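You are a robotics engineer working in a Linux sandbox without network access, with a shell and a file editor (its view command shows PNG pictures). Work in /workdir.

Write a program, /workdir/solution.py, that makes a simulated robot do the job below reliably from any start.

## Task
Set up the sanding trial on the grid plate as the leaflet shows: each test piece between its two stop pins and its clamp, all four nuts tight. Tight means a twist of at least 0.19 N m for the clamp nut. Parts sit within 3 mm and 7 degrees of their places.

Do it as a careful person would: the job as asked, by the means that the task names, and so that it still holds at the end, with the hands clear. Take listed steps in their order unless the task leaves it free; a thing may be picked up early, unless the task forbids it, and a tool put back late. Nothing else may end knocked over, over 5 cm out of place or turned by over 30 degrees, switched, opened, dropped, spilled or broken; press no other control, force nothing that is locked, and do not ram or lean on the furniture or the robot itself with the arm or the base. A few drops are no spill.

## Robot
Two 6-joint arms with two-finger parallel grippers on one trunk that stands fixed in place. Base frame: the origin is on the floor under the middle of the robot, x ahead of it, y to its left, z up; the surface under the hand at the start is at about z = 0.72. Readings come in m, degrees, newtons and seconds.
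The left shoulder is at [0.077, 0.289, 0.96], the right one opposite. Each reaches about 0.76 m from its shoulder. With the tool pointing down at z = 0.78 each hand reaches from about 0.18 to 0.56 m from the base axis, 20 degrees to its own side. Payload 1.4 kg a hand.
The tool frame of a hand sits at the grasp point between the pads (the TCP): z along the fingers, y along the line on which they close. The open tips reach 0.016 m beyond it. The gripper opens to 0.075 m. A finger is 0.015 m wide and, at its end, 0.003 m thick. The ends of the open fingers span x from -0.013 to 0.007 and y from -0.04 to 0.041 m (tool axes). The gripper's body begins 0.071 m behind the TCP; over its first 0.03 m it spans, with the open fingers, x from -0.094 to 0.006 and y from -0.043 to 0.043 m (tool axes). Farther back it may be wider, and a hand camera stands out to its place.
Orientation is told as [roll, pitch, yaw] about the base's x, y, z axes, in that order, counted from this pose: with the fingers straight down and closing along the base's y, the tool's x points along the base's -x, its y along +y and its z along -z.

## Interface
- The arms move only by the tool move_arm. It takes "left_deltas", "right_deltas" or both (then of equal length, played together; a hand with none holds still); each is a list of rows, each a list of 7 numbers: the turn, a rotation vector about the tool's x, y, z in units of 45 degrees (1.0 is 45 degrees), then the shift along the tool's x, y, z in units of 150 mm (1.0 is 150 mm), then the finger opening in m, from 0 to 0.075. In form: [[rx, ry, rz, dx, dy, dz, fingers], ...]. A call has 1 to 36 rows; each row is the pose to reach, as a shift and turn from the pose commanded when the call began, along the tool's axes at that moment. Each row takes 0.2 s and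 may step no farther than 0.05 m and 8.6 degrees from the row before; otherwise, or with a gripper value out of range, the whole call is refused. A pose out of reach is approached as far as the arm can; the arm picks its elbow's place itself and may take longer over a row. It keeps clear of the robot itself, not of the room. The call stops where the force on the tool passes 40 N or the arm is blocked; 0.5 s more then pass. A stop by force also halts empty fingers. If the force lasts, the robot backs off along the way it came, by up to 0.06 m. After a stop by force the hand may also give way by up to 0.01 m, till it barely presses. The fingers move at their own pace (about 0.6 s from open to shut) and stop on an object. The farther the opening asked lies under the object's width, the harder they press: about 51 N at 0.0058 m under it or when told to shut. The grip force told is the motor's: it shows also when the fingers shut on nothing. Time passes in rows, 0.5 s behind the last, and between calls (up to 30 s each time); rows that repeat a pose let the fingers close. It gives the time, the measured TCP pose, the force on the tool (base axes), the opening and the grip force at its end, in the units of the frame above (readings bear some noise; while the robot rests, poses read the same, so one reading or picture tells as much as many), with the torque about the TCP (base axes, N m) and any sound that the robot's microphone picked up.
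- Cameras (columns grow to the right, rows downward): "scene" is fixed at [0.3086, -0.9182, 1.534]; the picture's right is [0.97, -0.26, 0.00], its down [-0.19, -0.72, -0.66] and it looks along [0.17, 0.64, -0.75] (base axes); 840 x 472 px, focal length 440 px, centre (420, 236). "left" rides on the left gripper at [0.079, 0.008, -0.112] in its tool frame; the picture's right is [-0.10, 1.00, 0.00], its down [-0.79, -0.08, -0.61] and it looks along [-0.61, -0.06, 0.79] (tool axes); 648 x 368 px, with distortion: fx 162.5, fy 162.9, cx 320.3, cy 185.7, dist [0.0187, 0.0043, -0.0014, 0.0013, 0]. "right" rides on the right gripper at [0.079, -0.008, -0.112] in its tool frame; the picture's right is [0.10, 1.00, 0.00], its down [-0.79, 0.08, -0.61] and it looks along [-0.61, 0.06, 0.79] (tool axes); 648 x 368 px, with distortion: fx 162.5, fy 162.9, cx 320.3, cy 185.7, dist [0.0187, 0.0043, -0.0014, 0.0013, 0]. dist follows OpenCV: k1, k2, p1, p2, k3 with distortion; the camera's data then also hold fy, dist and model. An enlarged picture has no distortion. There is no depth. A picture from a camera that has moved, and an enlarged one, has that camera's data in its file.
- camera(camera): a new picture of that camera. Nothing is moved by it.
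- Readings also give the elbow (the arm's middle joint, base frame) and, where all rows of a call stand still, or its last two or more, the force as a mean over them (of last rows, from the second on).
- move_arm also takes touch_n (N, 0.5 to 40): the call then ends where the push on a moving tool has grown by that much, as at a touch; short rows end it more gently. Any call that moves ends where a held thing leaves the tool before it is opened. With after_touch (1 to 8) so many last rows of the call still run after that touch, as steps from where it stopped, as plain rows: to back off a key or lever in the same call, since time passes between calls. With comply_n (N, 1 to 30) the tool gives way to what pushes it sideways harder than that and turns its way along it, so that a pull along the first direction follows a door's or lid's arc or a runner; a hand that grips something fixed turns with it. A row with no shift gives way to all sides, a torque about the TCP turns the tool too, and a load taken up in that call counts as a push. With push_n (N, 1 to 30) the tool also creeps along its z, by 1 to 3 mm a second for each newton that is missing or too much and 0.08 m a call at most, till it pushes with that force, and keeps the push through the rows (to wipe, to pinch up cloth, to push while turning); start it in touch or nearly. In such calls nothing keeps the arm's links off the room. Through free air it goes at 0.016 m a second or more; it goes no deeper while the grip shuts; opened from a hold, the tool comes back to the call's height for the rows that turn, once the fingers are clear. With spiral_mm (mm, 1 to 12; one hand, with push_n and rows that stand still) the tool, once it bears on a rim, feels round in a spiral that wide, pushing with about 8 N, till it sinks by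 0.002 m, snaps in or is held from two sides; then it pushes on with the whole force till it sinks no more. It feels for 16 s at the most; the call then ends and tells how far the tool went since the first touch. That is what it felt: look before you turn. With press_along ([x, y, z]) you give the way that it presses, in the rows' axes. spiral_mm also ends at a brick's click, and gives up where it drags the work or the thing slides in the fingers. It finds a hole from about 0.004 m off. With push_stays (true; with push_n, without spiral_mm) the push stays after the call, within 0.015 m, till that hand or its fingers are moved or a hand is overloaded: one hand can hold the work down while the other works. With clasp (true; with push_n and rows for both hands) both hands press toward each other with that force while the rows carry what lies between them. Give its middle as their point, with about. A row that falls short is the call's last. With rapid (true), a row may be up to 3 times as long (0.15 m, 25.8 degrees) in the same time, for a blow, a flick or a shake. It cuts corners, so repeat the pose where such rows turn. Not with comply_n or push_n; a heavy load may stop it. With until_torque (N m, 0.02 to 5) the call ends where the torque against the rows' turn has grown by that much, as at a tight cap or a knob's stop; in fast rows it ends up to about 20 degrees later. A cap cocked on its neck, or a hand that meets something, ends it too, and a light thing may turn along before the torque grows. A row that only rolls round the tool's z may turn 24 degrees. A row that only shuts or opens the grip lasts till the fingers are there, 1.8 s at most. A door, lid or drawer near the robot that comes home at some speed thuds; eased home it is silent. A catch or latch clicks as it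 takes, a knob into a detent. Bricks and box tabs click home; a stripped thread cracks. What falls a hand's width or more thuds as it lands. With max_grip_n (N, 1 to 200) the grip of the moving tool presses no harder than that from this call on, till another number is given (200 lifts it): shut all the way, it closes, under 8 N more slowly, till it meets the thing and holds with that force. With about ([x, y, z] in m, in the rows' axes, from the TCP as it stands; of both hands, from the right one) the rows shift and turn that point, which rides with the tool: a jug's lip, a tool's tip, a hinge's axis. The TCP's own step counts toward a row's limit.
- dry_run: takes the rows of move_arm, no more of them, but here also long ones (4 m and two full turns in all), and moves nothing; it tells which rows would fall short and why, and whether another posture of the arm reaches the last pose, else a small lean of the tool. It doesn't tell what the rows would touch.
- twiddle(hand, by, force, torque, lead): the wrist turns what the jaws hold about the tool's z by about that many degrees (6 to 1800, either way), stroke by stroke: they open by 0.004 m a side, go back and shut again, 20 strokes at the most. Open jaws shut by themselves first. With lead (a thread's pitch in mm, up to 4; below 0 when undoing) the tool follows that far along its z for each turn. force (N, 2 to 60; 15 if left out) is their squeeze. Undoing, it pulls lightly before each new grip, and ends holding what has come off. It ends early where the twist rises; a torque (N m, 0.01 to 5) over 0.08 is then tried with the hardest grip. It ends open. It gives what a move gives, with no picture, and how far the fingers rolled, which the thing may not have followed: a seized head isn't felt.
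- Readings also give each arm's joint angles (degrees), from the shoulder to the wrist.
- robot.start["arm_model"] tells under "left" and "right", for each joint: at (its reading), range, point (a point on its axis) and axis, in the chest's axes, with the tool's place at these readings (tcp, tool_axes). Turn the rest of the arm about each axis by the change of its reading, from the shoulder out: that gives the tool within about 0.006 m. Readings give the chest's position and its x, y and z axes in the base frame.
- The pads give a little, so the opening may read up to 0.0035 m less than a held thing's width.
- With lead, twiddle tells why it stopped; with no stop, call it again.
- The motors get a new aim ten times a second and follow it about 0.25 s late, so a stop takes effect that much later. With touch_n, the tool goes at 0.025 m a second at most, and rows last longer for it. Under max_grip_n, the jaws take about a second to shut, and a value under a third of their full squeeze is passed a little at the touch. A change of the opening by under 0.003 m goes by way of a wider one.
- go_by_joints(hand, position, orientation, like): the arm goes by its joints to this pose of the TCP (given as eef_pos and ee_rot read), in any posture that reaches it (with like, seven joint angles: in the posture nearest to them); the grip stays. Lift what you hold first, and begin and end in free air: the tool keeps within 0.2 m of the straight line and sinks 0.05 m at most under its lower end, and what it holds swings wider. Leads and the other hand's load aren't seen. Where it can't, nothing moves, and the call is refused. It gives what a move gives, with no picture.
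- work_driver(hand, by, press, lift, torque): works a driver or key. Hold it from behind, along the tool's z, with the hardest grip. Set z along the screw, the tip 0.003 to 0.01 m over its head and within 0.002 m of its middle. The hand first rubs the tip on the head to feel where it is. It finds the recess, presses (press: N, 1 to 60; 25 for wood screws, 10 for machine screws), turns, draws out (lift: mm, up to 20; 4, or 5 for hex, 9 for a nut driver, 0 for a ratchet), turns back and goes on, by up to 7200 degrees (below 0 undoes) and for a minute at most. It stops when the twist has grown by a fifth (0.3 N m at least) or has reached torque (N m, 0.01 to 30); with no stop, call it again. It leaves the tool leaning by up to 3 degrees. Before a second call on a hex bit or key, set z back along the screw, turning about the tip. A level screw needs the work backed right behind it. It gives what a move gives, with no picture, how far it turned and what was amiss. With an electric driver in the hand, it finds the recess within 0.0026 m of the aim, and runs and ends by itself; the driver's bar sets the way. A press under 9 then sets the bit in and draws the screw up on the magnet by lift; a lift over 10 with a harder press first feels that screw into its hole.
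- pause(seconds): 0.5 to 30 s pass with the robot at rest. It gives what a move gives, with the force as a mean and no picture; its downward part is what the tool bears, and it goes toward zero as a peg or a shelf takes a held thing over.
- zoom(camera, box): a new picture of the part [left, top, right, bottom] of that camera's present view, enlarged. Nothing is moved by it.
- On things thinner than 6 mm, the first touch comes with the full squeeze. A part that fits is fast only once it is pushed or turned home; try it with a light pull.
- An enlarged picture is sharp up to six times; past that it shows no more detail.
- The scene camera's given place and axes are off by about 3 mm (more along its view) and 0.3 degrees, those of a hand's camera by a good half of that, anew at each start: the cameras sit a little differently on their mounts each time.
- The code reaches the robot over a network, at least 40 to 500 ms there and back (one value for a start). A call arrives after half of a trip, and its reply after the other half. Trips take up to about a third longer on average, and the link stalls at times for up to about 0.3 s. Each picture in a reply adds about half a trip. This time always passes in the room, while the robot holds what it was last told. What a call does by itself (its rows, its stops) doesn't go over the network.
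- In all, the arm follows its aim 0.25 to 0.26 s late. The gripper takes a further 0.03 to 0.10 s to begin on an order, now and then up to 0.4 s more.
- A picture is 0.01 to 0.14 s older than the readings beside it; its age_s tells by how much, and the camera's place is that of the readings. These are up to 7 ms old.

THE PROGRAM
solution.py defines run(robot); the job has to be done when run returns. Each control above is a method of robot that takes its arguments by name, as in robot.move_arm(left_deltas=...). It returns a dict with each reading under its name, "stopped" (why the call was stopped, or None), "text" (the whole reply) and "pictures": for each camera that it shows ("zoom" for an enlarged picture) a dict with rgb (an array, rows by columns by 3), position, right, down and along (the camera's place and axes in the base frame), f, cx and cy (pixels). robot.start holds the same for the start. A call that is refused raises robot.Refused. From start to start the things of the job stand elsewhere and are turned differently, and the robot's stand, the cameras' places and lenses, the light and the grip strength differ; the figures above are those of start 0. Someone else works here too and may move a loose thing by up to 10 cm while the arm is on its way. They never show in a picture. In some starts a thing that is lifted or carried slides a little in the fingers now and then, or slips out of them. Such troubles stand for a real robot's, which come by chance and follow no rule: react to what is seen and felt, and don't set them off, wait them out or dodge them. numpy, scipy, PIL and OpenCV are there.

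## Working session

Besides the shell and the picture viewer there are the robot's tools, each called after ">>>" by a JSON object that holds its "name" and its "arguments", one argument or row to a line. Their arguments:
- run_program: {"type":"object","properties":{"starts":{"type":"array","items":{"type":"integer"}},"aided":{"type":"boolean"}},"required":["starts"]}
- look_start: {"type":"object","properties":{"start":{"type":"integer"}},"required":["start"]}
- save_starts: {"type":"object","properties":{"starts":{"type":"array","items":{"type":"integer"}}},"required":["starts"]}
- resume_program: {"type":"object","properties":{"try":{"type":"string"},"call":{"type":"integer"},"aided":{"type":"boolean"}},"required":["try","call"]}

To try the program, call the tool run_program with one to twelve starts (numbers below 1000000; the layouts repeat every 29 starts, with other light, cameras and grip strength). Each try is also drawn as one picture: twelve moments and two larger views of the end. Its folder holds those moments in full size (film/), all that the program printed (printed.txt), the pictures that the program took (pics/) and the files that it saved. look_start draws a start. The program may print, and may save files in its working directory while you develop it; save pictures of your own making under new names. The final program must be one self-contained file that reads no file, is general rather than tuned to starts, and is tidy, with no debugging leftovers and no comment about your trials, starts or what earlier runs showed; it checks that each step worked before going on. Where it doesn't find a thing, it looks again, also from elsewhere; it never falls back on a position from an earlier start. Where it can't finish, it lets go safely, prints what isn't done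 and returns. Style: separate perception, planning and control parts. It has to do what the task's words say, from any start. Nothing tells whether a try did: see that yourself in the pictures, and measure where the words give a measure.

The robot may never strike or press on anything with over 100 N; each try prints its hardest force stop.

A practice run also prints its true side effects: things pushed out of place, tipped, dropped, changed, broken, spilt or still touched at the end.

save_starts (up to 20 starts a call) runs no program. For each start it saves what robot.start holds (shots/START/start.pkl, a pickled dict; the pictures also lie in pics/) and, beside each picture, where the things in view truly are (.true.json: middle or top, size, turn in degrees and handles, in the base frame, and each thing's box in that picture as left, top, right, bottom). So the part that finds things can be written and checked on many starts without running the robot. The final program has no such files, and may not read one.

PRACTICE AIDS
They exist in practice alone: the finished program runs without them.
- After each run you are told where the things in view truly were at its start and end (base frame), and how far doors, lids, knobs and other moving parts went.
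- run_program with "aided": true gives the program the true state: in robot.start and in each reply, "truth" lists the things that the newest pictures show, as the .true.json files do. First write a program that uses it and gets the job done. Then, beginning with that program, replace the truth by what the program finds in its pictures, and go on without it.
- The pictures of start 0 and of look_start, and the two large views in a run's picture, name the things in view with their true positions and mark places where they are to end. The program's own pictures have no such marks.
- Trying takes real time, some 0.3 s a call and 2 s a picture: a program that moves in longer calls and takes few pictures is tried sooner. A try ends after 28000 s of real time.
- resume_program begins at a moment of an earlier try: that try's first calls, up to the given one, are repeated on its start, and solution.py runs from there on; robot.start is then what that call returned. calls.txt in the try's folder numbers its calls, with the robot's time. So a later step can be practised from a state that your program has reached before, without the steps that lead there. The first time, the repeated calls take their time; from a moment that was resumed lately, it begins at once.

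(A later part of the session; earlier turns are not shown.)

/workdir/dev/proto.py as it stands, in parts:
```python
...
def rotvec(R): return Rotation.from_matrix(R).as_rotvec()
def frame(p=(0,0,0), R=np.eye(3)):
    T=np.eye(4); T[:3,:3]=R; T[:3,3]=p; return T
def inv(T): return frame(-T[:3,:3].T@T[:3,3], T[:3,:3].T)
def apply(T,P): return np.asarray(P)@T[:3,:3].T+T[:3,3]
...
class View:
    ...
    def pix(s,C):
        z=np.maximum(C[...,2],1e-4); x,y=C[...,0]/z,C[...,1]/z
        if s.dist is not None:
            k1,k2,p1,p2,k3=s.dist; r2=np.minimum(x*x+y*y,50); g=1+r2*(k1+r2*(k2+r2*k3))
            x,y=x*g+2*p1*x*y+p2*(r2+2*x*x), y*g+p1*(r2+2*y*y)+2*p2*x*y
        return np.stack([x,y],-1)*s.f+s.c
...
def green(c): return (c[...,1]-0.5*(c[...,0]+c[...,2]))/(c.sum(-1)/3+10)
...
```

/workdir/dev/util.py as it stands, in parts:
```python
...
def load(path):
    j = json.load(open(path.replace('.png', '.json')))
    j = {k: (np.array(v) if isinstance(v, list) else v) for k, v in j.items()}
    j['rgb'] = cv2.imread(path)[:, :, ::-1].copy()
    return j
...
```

>>> {"name": "run_program", "arguments": {
  "starts": [0]
}}

```text
start 0: the program ran to its end; ended at 13 s after 13 calls; force stops 0; side effects: none; picture: runs/007_start0/film.png
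truly, at the start (base frame, m): beech test piece middle [0.341, 0.064, 0.734], turned -101.0 degrees; stop pin middle [0.5, -0.434, 0.743], turned -89.0 degrees; stop pin middle [0.5, -0.474, 0.743], turned -89.0 degrees; side clamp middle [0.296, -0.467, 0.725], turned -85.0 degrees; primed test piece middle [0.326, 0.16, 0.734], turned -88.0 degrees; stop pin middle [0.501, -0.514, 0.743], turned -89.0 degrees; stop pin middle [0.501, -0.554, 0.743], turned -89.0 degrees; side clamp middle [0.299, -0.53, 0.725], turned 115.0 degrees; brass test piece middle [0.599, 0.005, 0.734], turned 118.0 degrees; stop pin middle [0.54, -0.434, 0.743], turned -89.0 degrees; stop pin middle [0.54, -0.474, 0.743], turned -89.0 degrees; side clamp middle [0.415, -0.426, 0.725], turned -99.0 degrees; lacquered test piece middle [0.477, 0.156, 0.734], turned -118.0 degrees; stop pin middle [0.541, -0.514, 0.743], turned -89.0 degrees; stop pin middle [0.541, -0.554, 0.743], turned -89.0 degrees; side clamp middle [0.37, -0.52, 0.725], turned -94.0 degrees
truly, at the end (base frame, m): beech test piece middle [0.341, 0.064, 0.734], turned -101.0 degrees; stop pin middle [0.5, -0.434, 0.743], turned -89.0 degrees; stop pin middle [0.5, -0.474, 0.743], turned -89.0 degrees; side clamp middle [0.296, -0.467, 0.725], turned -85.0 degrees; primed test piece middle [0.326, 0.16, 0.734], turned -88.0 degrees; stop pin middle [0.501, -0.514, 0.743], turned -89.0 degrees; stop pin middle [0.501, -0.554, 0.743], turned -89.0 degrees; side clamp middle [0.299, -0.53, 0.725], turned 115.0 degrees; brass test piece middle [0.599, 0.005, 0.734], turned 118.0 degrees; stop pin middle [0.54, -0.434, 0.743], turned -89.0 degrees; stop pin middle [0.54, -0.474, 0.743], turned -89.0 degrees; side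 clamp middle [0.415, -0.426, 0.725], turned -99.0 degrees; lacquered test piece middle [0.477, 0.156, 0.734], turned -118.0 degrees; stop pin middle [0.541, -0.514, 0.743], turned -89.0 degrees; stop pin middle [0.541, -0.554, 0.743], turned -89.0 degrees; side clamp middle [0.37, -0.52, 0.725], turned -94.0 degrees
[('right_eef_pos', [0.3593, -0.4495, 0.9507]), ('right_ee_rot', [-49.9, 0.2, 0.0]), ('right_force', [-1.6, -1.1, 0.2]), ('right_mean force', [-3.37, -1.4, -0.58]), ('right_wrist_torque', [0.01, -0.02, -0.01]), ('right_opening', 0.0), ('right_grasp_force', 38.7), ('right_joint angles', [-3.7, 17.6, 0.0, 104.7, 53.5, 139.8, -5.8]), ('right_elbow', [0.1599, -0.306, 1.212]), ("right joints allow a turn about the tool's z of", [130.0, -110.0])]
[('right_eef_pos', [0.3597, -0.4496, 0.9507]), ('right_ee_rot', [-49.9, 0.1, 0.0]), ('right_force', [1.2, -0.7, 0.7]), ('right_mean force', [1.01, -0.38, 0.04]), ('right_wrist_torque', [0.02, 0.03, 0.02]), ('right_opening', 0.03), ('right_grasp_force', 0.1), ('right_joint angles', [-3.7, 17.6, 0.0, 104.7, 53.4, 139.8, -5.8]), ('right_elbow', [0.1599, -0.306, 1.212]), ("right joints allow a turn about the tool's z of", [130.0, -110.0])]
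[('right_eef_pos', [0.3604, -0.45, 0.9491]), ('right_ee_rot', [-0.2, 50.0, 89.4]), ('right_force', [1.7, -0.2, -0.9]), ('right_mean force', [1.05, -0.34, -0.36]), ('right_wrist_torque', [0.0, -0.08, 0.01]), ('right_opening', 0.0241), ('right_grasp_force', 0.0), ('right_joint angles', [1.1, 13.6, 0.0, 118.7, 49.3, 139.9, -87.7]), ('right_elbow', [0.1419, -0.2982, 1.217]), ("right joints allow a turn about the tool's z of", [220.0, -20.0])]
[('right_eef_pos', [0.361, -0.4484, 0.9506]), ('right_ee_rot', [-40.2, 32.7, 33.0]), ('right_force', [-0.8, 0.7, 0.5]), ('right_mean force', [-4.52, -0.81, -0.55]), ('right_wrist_torque', [-0.03, 0.01, -0.01]), ('right_opening', 0.0399), ('right_grasp_force', 0.1), ('right_joint angles', [-0.2, 17.7, 0.0, 110.4, 51.2, 140.0, -45.8]), ('right_elbow', [0.16, -0.2999, 1.211]), ("right joints allow a turn about the tool's z of", [170.0, -70.0])]
{'stopped': None, 'text': 'right hand would fall short: row 2 (row 2: joint 4 at its end (1 is at the shoulder); short by 0.201 m and 0.0 degrees; no clear posture reaches the last pose from here)', 'right hand would fall short': 'row 2 (row 2: joint 4 at its end (1 is at the shoulder); short by 0.201 m and 0.0 degrees; no clear posture reaches the last pose from here)', 'pictures': {}}
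```

```bash
cd /workdir; python3 -c "
import pickle,cv2,numpy as np,glob
log=pickle.load(open(sorted(glob.glob('runs/*/log.pkl'))[-1],'rb'))
ims=[l[1]['rgb'] for l in log]
im=np.vstack([np.hstack(ims[:2]),np.hstack(ims[2:])]); im=(255*(im/255.)**0.6).astype('u1')
cv2.imwrite('pics/a.png',im[:,:,::-1])
ims=[l[2]['rgb'] for l in log]
im=np.vstack([np.hstack(ims[:2]),np.hstack(ims[2:])]); im=(255*(im/255.)**0.6).astype('u1')
cv2.imwrite('pics/b.png',im[:,:,::-1])
print([(l[1]['f'],np.linalg.norm(l[1]['position']-l[0]['right_eef_pos'])) for l in log])
"
```

```text
[(2631.0, np.float64(0.749992713297936)), (2631.0, np.float64(0.7499573721219094)), (2631.0, np.float64(0.7510009920099973)), (2631.0, np.float64(0.7508750628433468))]
```

View /workdir/pics/a.png

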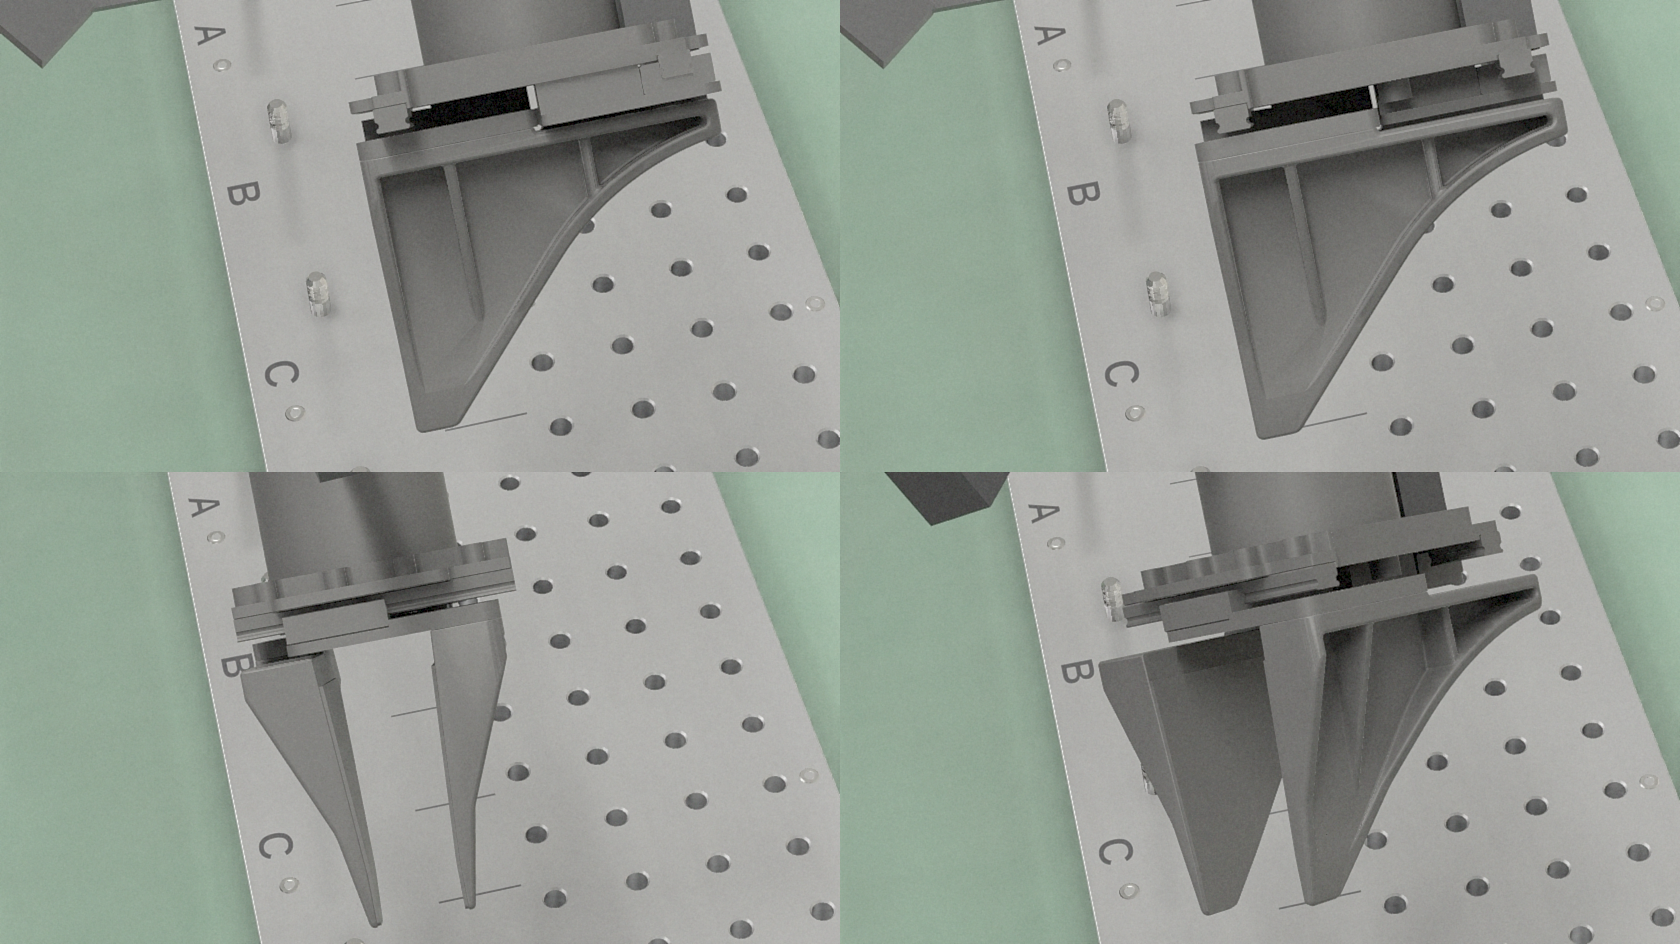

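View /workdir/pics/b.png

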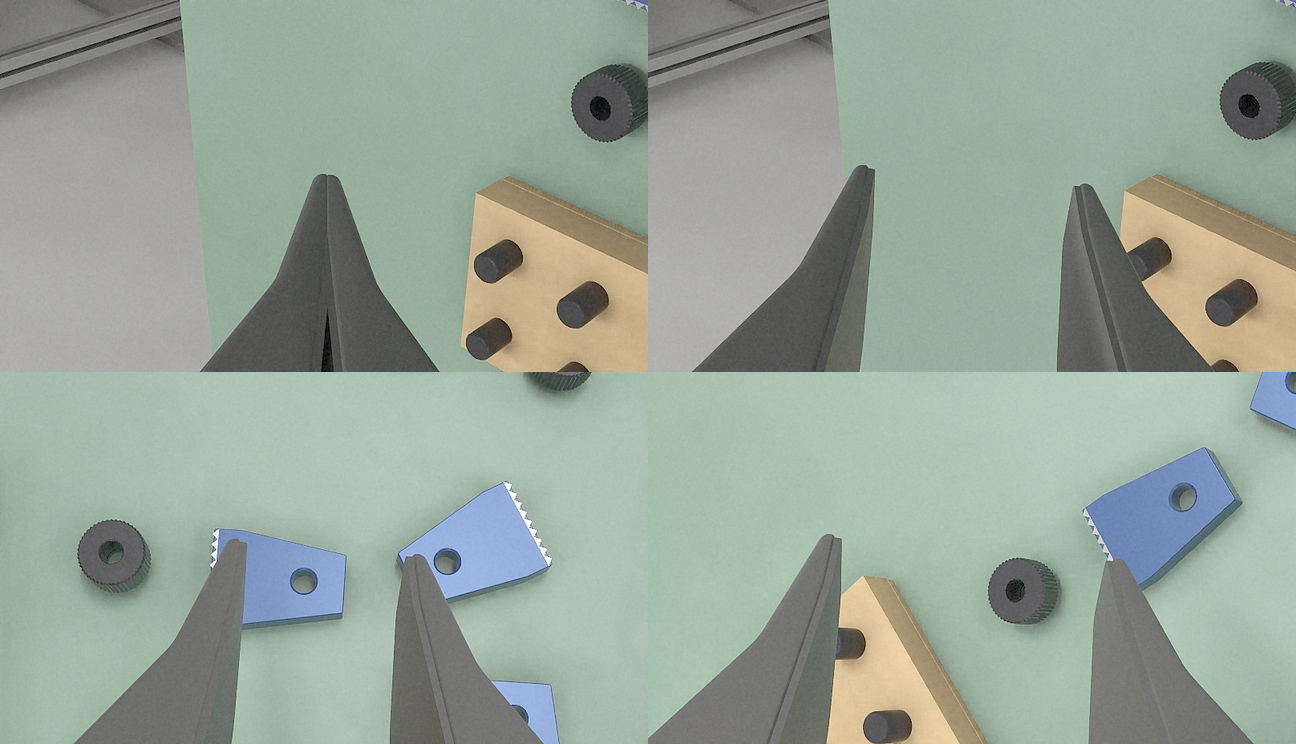

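```bash
cd /workdir; cat > dev/v3.py <<'EOF'
from proto import *
import pickle
np.set_printoptions(precision=2,suppress=True,linewidth=200)
R0=np.diag([-1.,1,-1]); rows=[]
for s in range(12):
    st=pickle.load(open(f'shots/{s}/start.pkl','rb')); ims=[]
    for h in ('right','left'):
        p=st['pictures'][h]; v=View(p)
        T=frame(st[h+'_eef_pos'],Rotation.from_euler('xyz',st[h+'_ee_rot'],degrees=True).as_matrix()@R0)
        M=inv(T)@v.told
        print(s,h,M[:3,3]*1000,np.degrees(rotvec(M[:3,:3])),p['f'],p['cx'],p['cy'],st[h+'_opening'])
        for y in (-.0385,.0385):
            uv=v.pix(apply(inv(M),np.array([.005,y,.016])))
            x0=265 if uv[0]<320 else 352
            im=cv2.resize(p['rgb'][152:176,x0:x0+24],None,fx=8,fy=8,interpolation=cv2.INTER_CUBIC)
            cv2.circle(im,(int((uv[0]-x0)*8),int((uv[1]-152)*8)),3,(255,0,0),-1); ims.append(im)
    rows.append(np.hstack(ims))
cv2.imwrite('pics/a.png',np.hstack([np.vstack(rows[:4]),np.vstack(rows[4:8])])[:,:,::-1])
EOF
python3 dev/v3.py
```

```text
0 right [  78.38   -6.24 -113.09] [-30.52 -27.84  81.05] 162.5 320.3 185.7 0.0749
0 left [  78.72    8.28 -112.45] [-28.42 -31.4   91.74] 162.5 320.3 185.7 0.0749
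1 right [  77.88   -7.25 -112.84] [-30.59 -27.69  81.24] 162.5 320.3 185.7 0.0751
1 left [  78.85    8.02 -112.65] [-28.45 -31.38  91.81] 162.5 320.3 185.7 0.0751
2 right [  77.68   -7.62 -113.03] [-30.55 -27.78  81.09] 162.5 320.3 185.7 0.075
2 left [  78.43    7.76 -112.48] [-28.45 -31.42  91.71] 162.5 320.3 185.7 0.075
3 right [  78.27   -7.05 -112.9 ] [-30.55 -27.78  80.97] 162.5 320.3 185.7 0.075
3 left [  78.65    8.1  -112.26] [-28.5  -31.42  91.63] 162.5 320.3 185.7 0.075
4 right [  80.49   -7.81 -113.1 ] [-30.62 -27.55  81.09] 162.5 320.3 185.7 0.075
4 left [  79.83    7.76 -112.54] [-28.5  -31.21  91.72] 162.5 320.3 185.7 0.075
5 right [  78.09   -8.52 -113.  ] [-30.61 -27.7   81.11] 162.5 320.3 185.7 0.075
5 left [  78.71    7.49 -112.59] [-28.48 -31.36  91.78] 162.5 320.3 185.7 0.075
6 right [  78.69   -6.82 -113.43] [-30.51 -27.71  81.14] 162.5 320.3 185.7 0.0749
6 left [  78.83    8.05 -112.49] [-28.42 -31.38  91.79] 162.5 320.3 185.7 0.0749
7 right [  78.57   -9.07 -112.8 ] [-30.59 -27.73  80.96] 162.5 320.3 185.7 0.075
7 left [  78.83    6.91 -112.59] [-28.48 -31.35  91.67] 162.5 320.3 185.7 0.075
8 right [  80.57   -8.29 -113.2 ] [-30.6  -27.61  81.09] 162.5 320.3 185.7 0.0751
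8 left [  79.32    7.88 -112.87] [-28.4  -31.29  91.77] 162.5 320.3 185.7 0.0751
9 right [  78.19   -6.91 -112.84] [-30.64 -27.69  81.21] 162.5 320.3 185.7 0.0751
9 left [  78.32    8.2  -112.67] [-28.54 -31.35  91.81] 162.5 320.3 185.7 0.0751
10 right [  80.21   -7.87 -113.06] [-30.44 -27.71  81.17] 162.5 320.3 185.7 0.075
10 left [  79.2     7.64 -112.54] [-28.37 -31.36  91.85] 162.5 320.3 185.7 0.075
11 right [  78.58   -9.13 -113.07] [-30.57 -27.71  81.16] 162.5 320.3 185.7 0.075
11 left [  78.94    7.06 -112.55] [-28.43 -31.34  91.82] 162.5 320.3 185.7 0.075
```

View /workdir/pics/a.png

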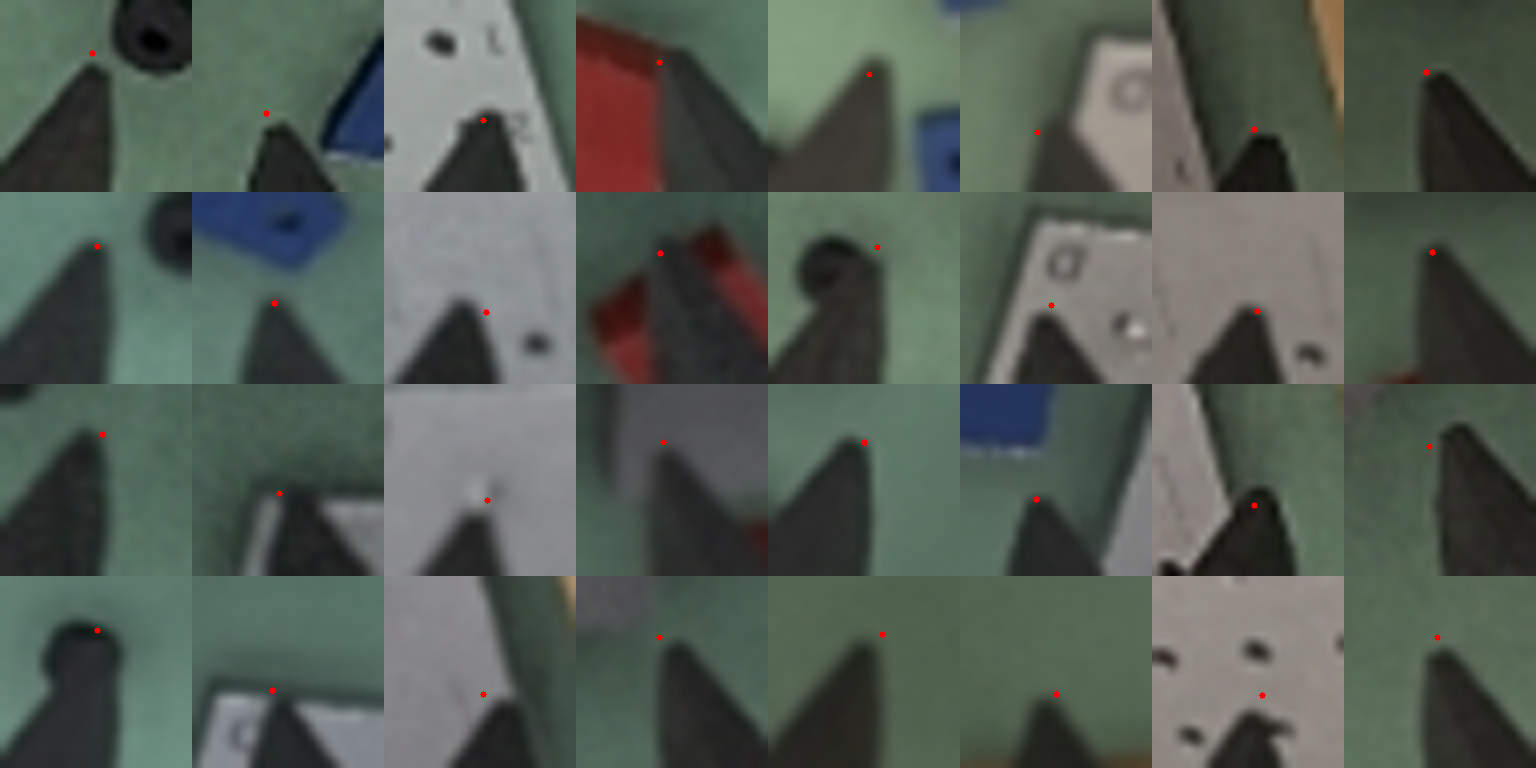

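```bash
cd /workdir; cat > dev/v4.py <<'EOF'
from proto import *
import pickle, json
np.set_printoptions(precision=2,suppress=True,linewidth=200)
rows=[]
for s in range(15):
    st=pickle.load(open(f'shots/{s}/start.pkl','rb')); ims=[]
    for h in ('right','left'):
        p=st['pictures'][h]; c=cv2.GaussianBlur(p['rgb'].astype(np.float32),(0,0),.7)
        g=green(c)>.1; tab=np.median(c[:170,200:440][g[:170,200:440]],0)
        body=np.median(c[320:,290:350].reshape(-1,3),0)
        top=c[:200]; neutral=(np.abs(np.log((top[...,0]+8)/(top[...,1]+8)))<.15)&(np.abs(np.log((top[...,2]+8)/(top[...,1]+8)))<.15)&(top.mean(-1)>90)
        pl=np.median(top[neutral],0)
        hp=p['rgb'].astype(float)-c
        print(s,h,'table',tab,np.log(tab/tab[1])[[0,2]],'grey',pl,np.log(pl/pl[1])[[0,2]],'body',body,'noise',hp[:170,200:440][g[:170,200:440]].std(0))
        if s%2==0 and h=='left':
            w=(c+8)/(tab+8)*[.78,1,.82]; a=np.log(w[...,0]/w[...,1]); b=np.log(w[...,2]/w[...,1])
            ims=[p['rgb'][:220,100:540],np.stack([np.clip(128+a*200,0,255),np.clip(w.mean(-1)*128,0,255),np.clip(128+b*200,0,255)],-1).astype('u1')[:220,100:540]]
            rows.append(np.hstack(ims))
cv2.imwrite('pics/a.png',np.hstack([np.vstack(rows[:4]),np.vstack(rows[4:8])])[:,:,::-1])
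EOF
python3 dev/v4.py
```

```text
0 right table [ 93.03 116.62  98.45] [-0.23 -0.17] grey [115.81 114.86 108.27] [ 0.01 -0.06] body [32.65 32.29 31.47] noise [2.23 2.27 2.22]
0 left table [ 97.88 127.05 107.24] [-0.26 -0.17] grey [132.61 134.57 126.4 ] [-0.01 -0.06] body [41.3  42.67 41.48] noise [1.94 1.95 1.9 ]
1 right table [ 96.82 127.56 115.91] [-0.28 -0.1 ] grey [116.89 120.52 120.7 ] [-0.03  0.  ] body [40.22 42.37 44.52] noise [1.24 1.28 1.26]
1 left table [ 80.34 103.36  91.16] [-0.25 -0.13] grey [120.6  122.13 119.38] [-0.01 -0.02] body [38.36 39.29 40.11] noise [1.38 1.36 1.33]
2 right table [75.06 97.49 85.14] [-0.26 -0.14] grey [101.63 102.14  98.6 ] [-0.01 -0.04] body [33.14 34.09 34.73] noise [1.61 1.62 1.61]
2 left table [77.89 98.01 86.26] [-0.23 -0.13] grey [114.51 113.46 109.95] [ 0.01 -0.03] body [33.13 33.19 33.9 ] noise [1.1  1.09 1.06]
3 right table [ 91.19 119.11 107.29] [-0.27 -0.1 ] grey [117.24 118.11 117.43] [-0.01 -0.01] body [36.12 37.23 39.05] noise [1.39 1.46 1.42]
3 left table [78.26 98.18 86.17] [-0.23 -0.13] grey [105.98 103.16 100.35] [ 0.03 -0.03] body [33.56 33.07 33.34] noise [1.13 1.13 1.12]
4 right table [118.06 139.28 112.94] [-0.17 -0.21] grey [149.35 137.24 122.1 ] [ 0.08 -0.12] body [52.16 48.65 45.14] noise [1.1  1.12 1.06]
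4 left table [68.03 78.28 62.12] [-0.14 -0.23] grey [111.6  102.02  94.99] [ 0.09 -0.07] body [27.44 24.07 21.79] noise [1.51 1.5  1.46]
5 right table [101.39 121.75 101.38] [-0.18 -0.18] grey [125.25 118.65 108.02] [ 0.05 -0.09] body [38.01 36.05 34.29] noise [1.75 1.77 1.7 ]
5 left table [81.91 98.67 79.79] [-0.19 -0.21] grey [111.14 103.82  93.23] [ 0.07 -0.11] body [36.8  34.64 32.01] noise [1.37 1.33 1.29]
6 right table [ 95.89 119.32 104.46] [-0.22 -0.13] grey [114.34 111.33 106.98] [ 0.03 -0.04] body [35.57 34.93 35.47] noise [1.27 1.3  1.26]
6 left table [82.33 97.82 80.64] [-0.17 -0.19] grey [117.71 110.14 101.34] [ 0.07 -0.08] body [33.39 31.01 29.38] noise [2.05 2.06 2.03]
7 right table [ 89.11 106.49  87.18] [-0.18 -0.2 ] grey [108.38 103.79  97.39] [ 0.04 -0.06] body [29.56 27.9  25.62] noise [0.91 0.94 0.9 ]
7 left table [ 88.68 105.42  86.65] [-0.17 -0.2 ] grey [125.61 121.94 114.66] [ 0.03 -0.06] body [40.12 37.79 35.4 ] noise [1.35 1.33 1.27]
8 right table [101.16 119.92 100.44] [-0.17 -0.18] grey [130.45 129.43 121.99] [ 0.01 -0.06] body [41.04 38.96 37.22] noise [1.05 1.02 1.03]
8 left table [ 89.65 110.7   92.03] [-0.21 -0.18] grey [140.11 138.76 134.15] [ 0.01 -0.03] body [40.41 39.64 37.76] noise [1.78 1.79 1.71]
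9 right table [ 93.68 121.91 109.27] [-0.26 -0.11] grey [111.46 114.2  112.43] [-0.02 -0.02] body [35.78 37.48 38.67] noise [1.02 1.06 1.02]
9 left table [ 91.05 115.28 103.08] [-0.24 -0.11] grey [126.24 126.35 124.32] [-0.   -0.02] body [39.16 39.56 41.05] noise [1.94 1.93 1.91]
10 right table [ 85.07 101.82  85.68] [-0.18 -0.17] grey [105.26 100.87  95.5 ] [ 0.04 -0.05] body [27.62 25.92 25.18] noise [1.42 1.43 1.41]
10 left table [79.59 97.25 81.86] [-0.2  -0.17] grey [108.66 104.06  96.36] [ 0.04 -0.08] body [33.04 31.81 30.75] noise [2.25 2.26 2.21]
11 right table [ 97.51 112.94  89.94] [-0.15 -0.23] grey [125.33 113.62 101.3 ] [ 0.1  -0.11] body [49.97 44.87 40.29] noise [2.32 2.35 2.26]
11 left table [78.29 94.55 79.47] [-0.19 -0.17] grey [119.54 116.   110.77] [ 0.03 -0.05] body [38.1  36.25 34.9 ] noise [1.5  1.46 1.46]
12 right table [104.03 128.63 107.44] [-0.21 -0.18] grey [123.46 120.41 112.87] [ 0.02 -0.06] body [37.98 37.18 35.3 ] noise [2.35 2.43 2.34]
12 left table [ 80.35 100.26  84.13] [-0.22 -0.18] grey [112.29 112.8  109.53] [-0.   -0.03] body [33.38 32.88 31.44] noise [0.93 0.89 0.87]
13 right table [ 80.15 101.73  85.33] [-0.24 -0.18] grey [98.98 99.34 95.62] [-0.   -0.04] body [29.66 29.9  28.71] noise [1.7  1.76 1.71]
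13 left table [85.16 98.18 77.83] [-0.14 -0.23] grey [152.23 141.3  131.17] [ 0.07 -0.07] body [39.8  35.73 32.13] noise [1.63 1.62 1.57]
14 right table [ 97.02 130.02 119.87] [-0.29 -0.08] grey [122.8  128.74 130.71] [-0.05  0.02] body [44.02 47.09 49.97] noise [2.19 2.26 2.2 ]
14 left table [74.97 98.14 88.72] [-0.27 -0.1 ] grey [110.02 114.53 119.1 ] [-0.04  0.04] body [33.72 35.18 36.92] noise [1.29 1.27 1.26]
```

View /workdir/pics/a.png

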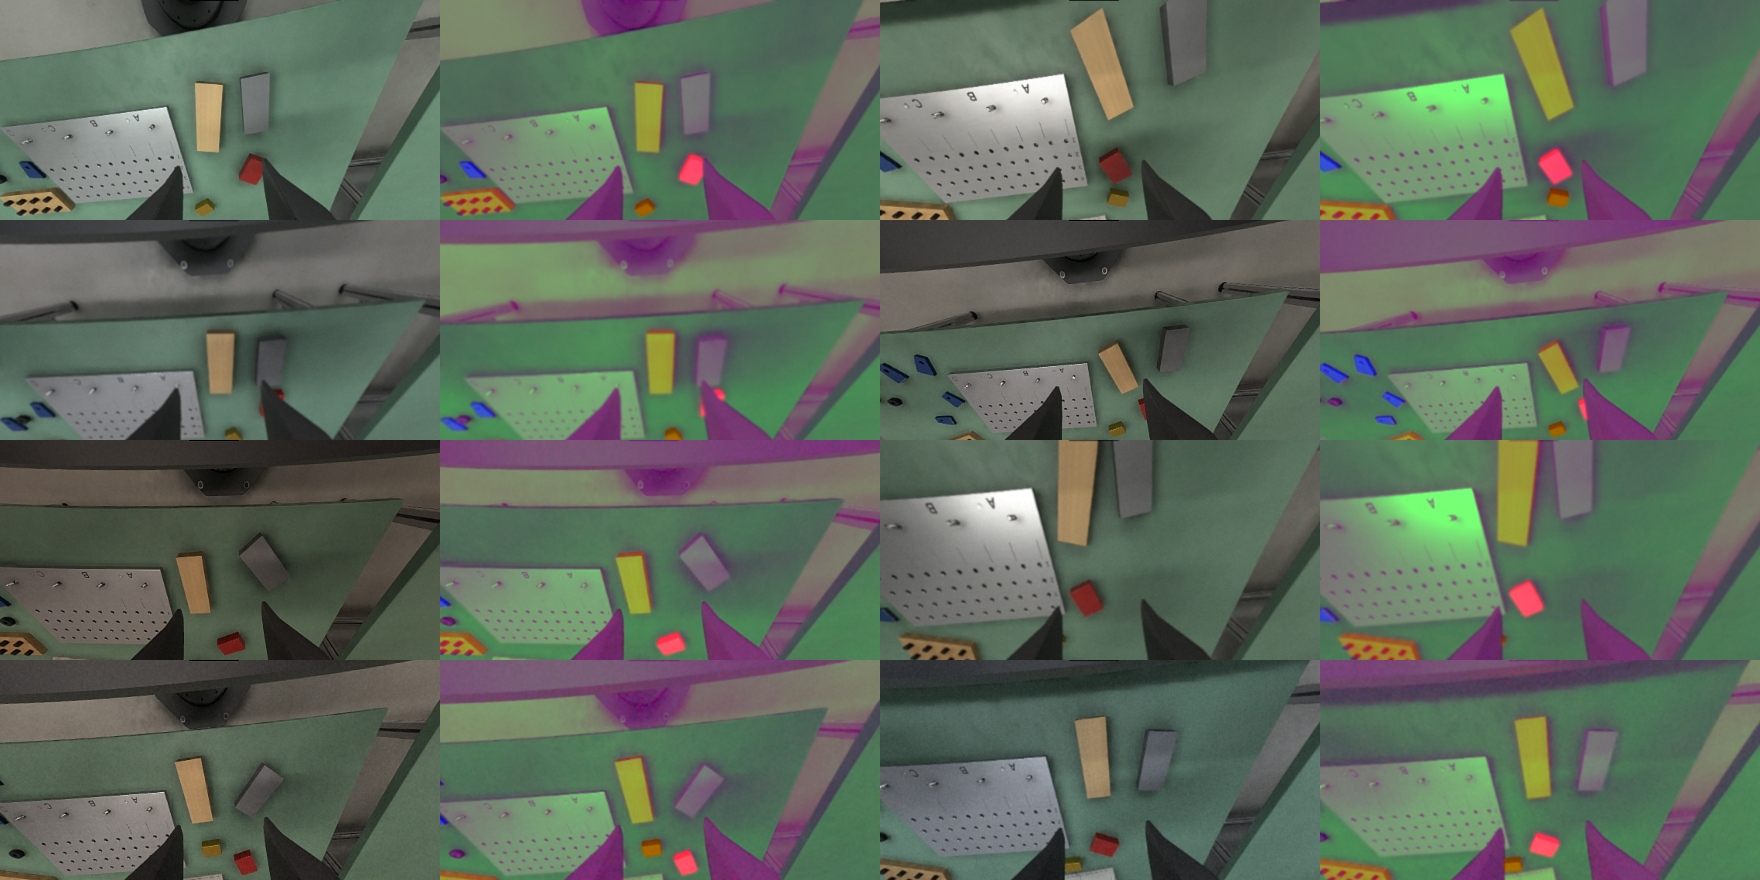

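```bash
mkdir -p /workdir/src; cd /workdir; cat > src/1_geometry.py <<'EOF'
"""Sets up the sanding trial on the grid plate.

All places are kept in the plate's frame: the origin is the middle hole of row 1, x runs
from the studs to the holes, y to the left and z up from the plate's face. The joint
readings only tell roughly where a hand is, so each hand camera keeps measuring its own
pose against the plate, and every grasp and every fit is lined up by sight.
"""
from dataclasses import dataclass, field

import cv2
import numpy as np
from scipy.spatial.transform import Rotation

MM = 0.001
DEG = np.pi / 180


# ======================================================================================
# Geometry
# ======================================================================================

def rot(vector):
    return cv2.Rodrigues(np.asarray(vector, float))[0]


def rotvec(matrix):
    return Rotation.from_matrix(matrix[:3, :3]).as_rotvec()


def frame(position=(0, 0, 0), axes=np.eye(3)):
    pose = np.eye(4)
    pose[:3, :3], pose[:3, 3] = axes, position
    return pose


def level(x, y, z, yaw=0.0):
    return frame((x, y, z), rot((0, 0, yaw)))


def inv(pose):
    return frame(-pose[:3, :3].T @ pose[:3, 3], pose[:3, :3].T)


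def apply(pose, points):
    return np.asarray(points, float) @ pose[:3, :3].T + pose[:3, 3]


def shifted(pose, x=0.0, y=0.0, z=0.0):
    return frame((x, y, z)) @ pose


def nudge(twist, pivot):
    """The motion that turns by twist[3:] about the pivot and then shifts by twist[:3]."""
    turn = rot(twist[3:6])
    return frame(pivot + twist[:3] - turn @ pivot, turn)


def twist_between(start, end, pivot):
    motion = end @ inv(start)
    return np.r_[apply(motion, pivot) - pivot, rotvec(motion)]


def twist_map(pose, pivot):
    """Turns small motions along and about a pose's own axes into twists about the pivot."""
    axes = pose[:3, :3]
    lever = np.cross(axes.T, pivot - pose[:3, 3]).T
    return np.block([[axes, lever], [np.zeros((3, 3)), axes]])


def distance(a, b):
    return np.linalg.norm(a[:2, 3] - b[:2, 3])


def yaw_of(pose):
    return np.arctan2(-pose[0, 1], pose[1, 1])


def lean_of(pose):
    return np.arccos(np.clip(pose[2, 2], -1, 1))


def wrap(angle, period=2 * np.pi):
    return (angle + period / 2) % period - period / 2


def tool_axes(yaw, tilt):
    """Fingers down with the camera behind them, tilted tips forward and turned by yaw."""
    return rot((0, 0, yaw)) @ rot((0, -tilt, 0)) @ np.diag([-1.0, 1.0, -1.0])


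def prism(outline, bottom, top):
    return np.array([(x, y, z) for z in (bottom, top) for x, y in outline]) * MM


def box(length, width, bottom, top):
    return prism([(i * length / 2, j * width / 2) for i in (-1, 1) for j in (-1, 1)], bottom, top)


def cylinder(diameter, bottom, top):
    turns = np.arange(32) * np.pi / 16
    return prism(np.c_[np.cos(turns), np.sin(turns)] * diameter / 2, bottom, top)


EOF
cat > dev/v5.py <<'EOF'
from proto import *
import pickle
from scipy.optimize import least_squares
R0=np.diag([-1.,1,-1])
log=pickle.load(open('runs/007_start0/log.pkl','rb'))
def finger(w,s,p):
    tip,knee,kz,base,hx,tx=p
    sec=[(16,tx,tip),(kz,tx-(16-kz)*hx,knee),(-55,tx-71*hx,base)]
    P=[np.array([(x,s*(w/2+t),z) for x in (6,xf) for t in (0,th)])*MM for z,xf,th in sec]
    return [np.r_[P[0],P[1]],np.r_[P[1],P[2]]]
ims=[]
for r,_,z in log:
    v=View(z); T=frame(r['right_eef_pos'],Rotation.from_euler('xyz',r['right_ee_rot'],degrees=True).as_matrix()@R0)
    M=inv(T)@v.told; print(M[:3,3]*1000)
    im=cv2.resize((255*(z['rgb']/255.)**.7).astype('u1'),None,fx=1.3,fy=1.3)
    M=frame((-0.0016,0.0003,0))@M
    M[:3,3]=np.array([76.6,-6.5,-113])*MM
    for s in (-1,1):
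        for P in finger(r['right_opening']*1000,s,(2.3,7.3,-13,21,.75,-6)):
            h=cv2.convexHull((v.pix(apply(inv(M),P))*1.3*16).astype(np.int32)); cv2.polylines(im,[h],True,(255,0,0),1,cv2.LINE_AA,4)
    ims.append(im)
cv2.imwrite('pics/a.png',np.vstack([np.hstack(ims[:2]),np.hstack(ims[2:])])[:,:,::-1])
EOF
python3 dev/v5.py
```

```text
[  78.37668191   -7.51448171 -113.92053501]
[  78.43793622   -7.32487001 -113.89159952]
[  78.23970384   -8.21196653 -113.64084806]
[  78.17137071   -7.89266787 -113.54731435]
```

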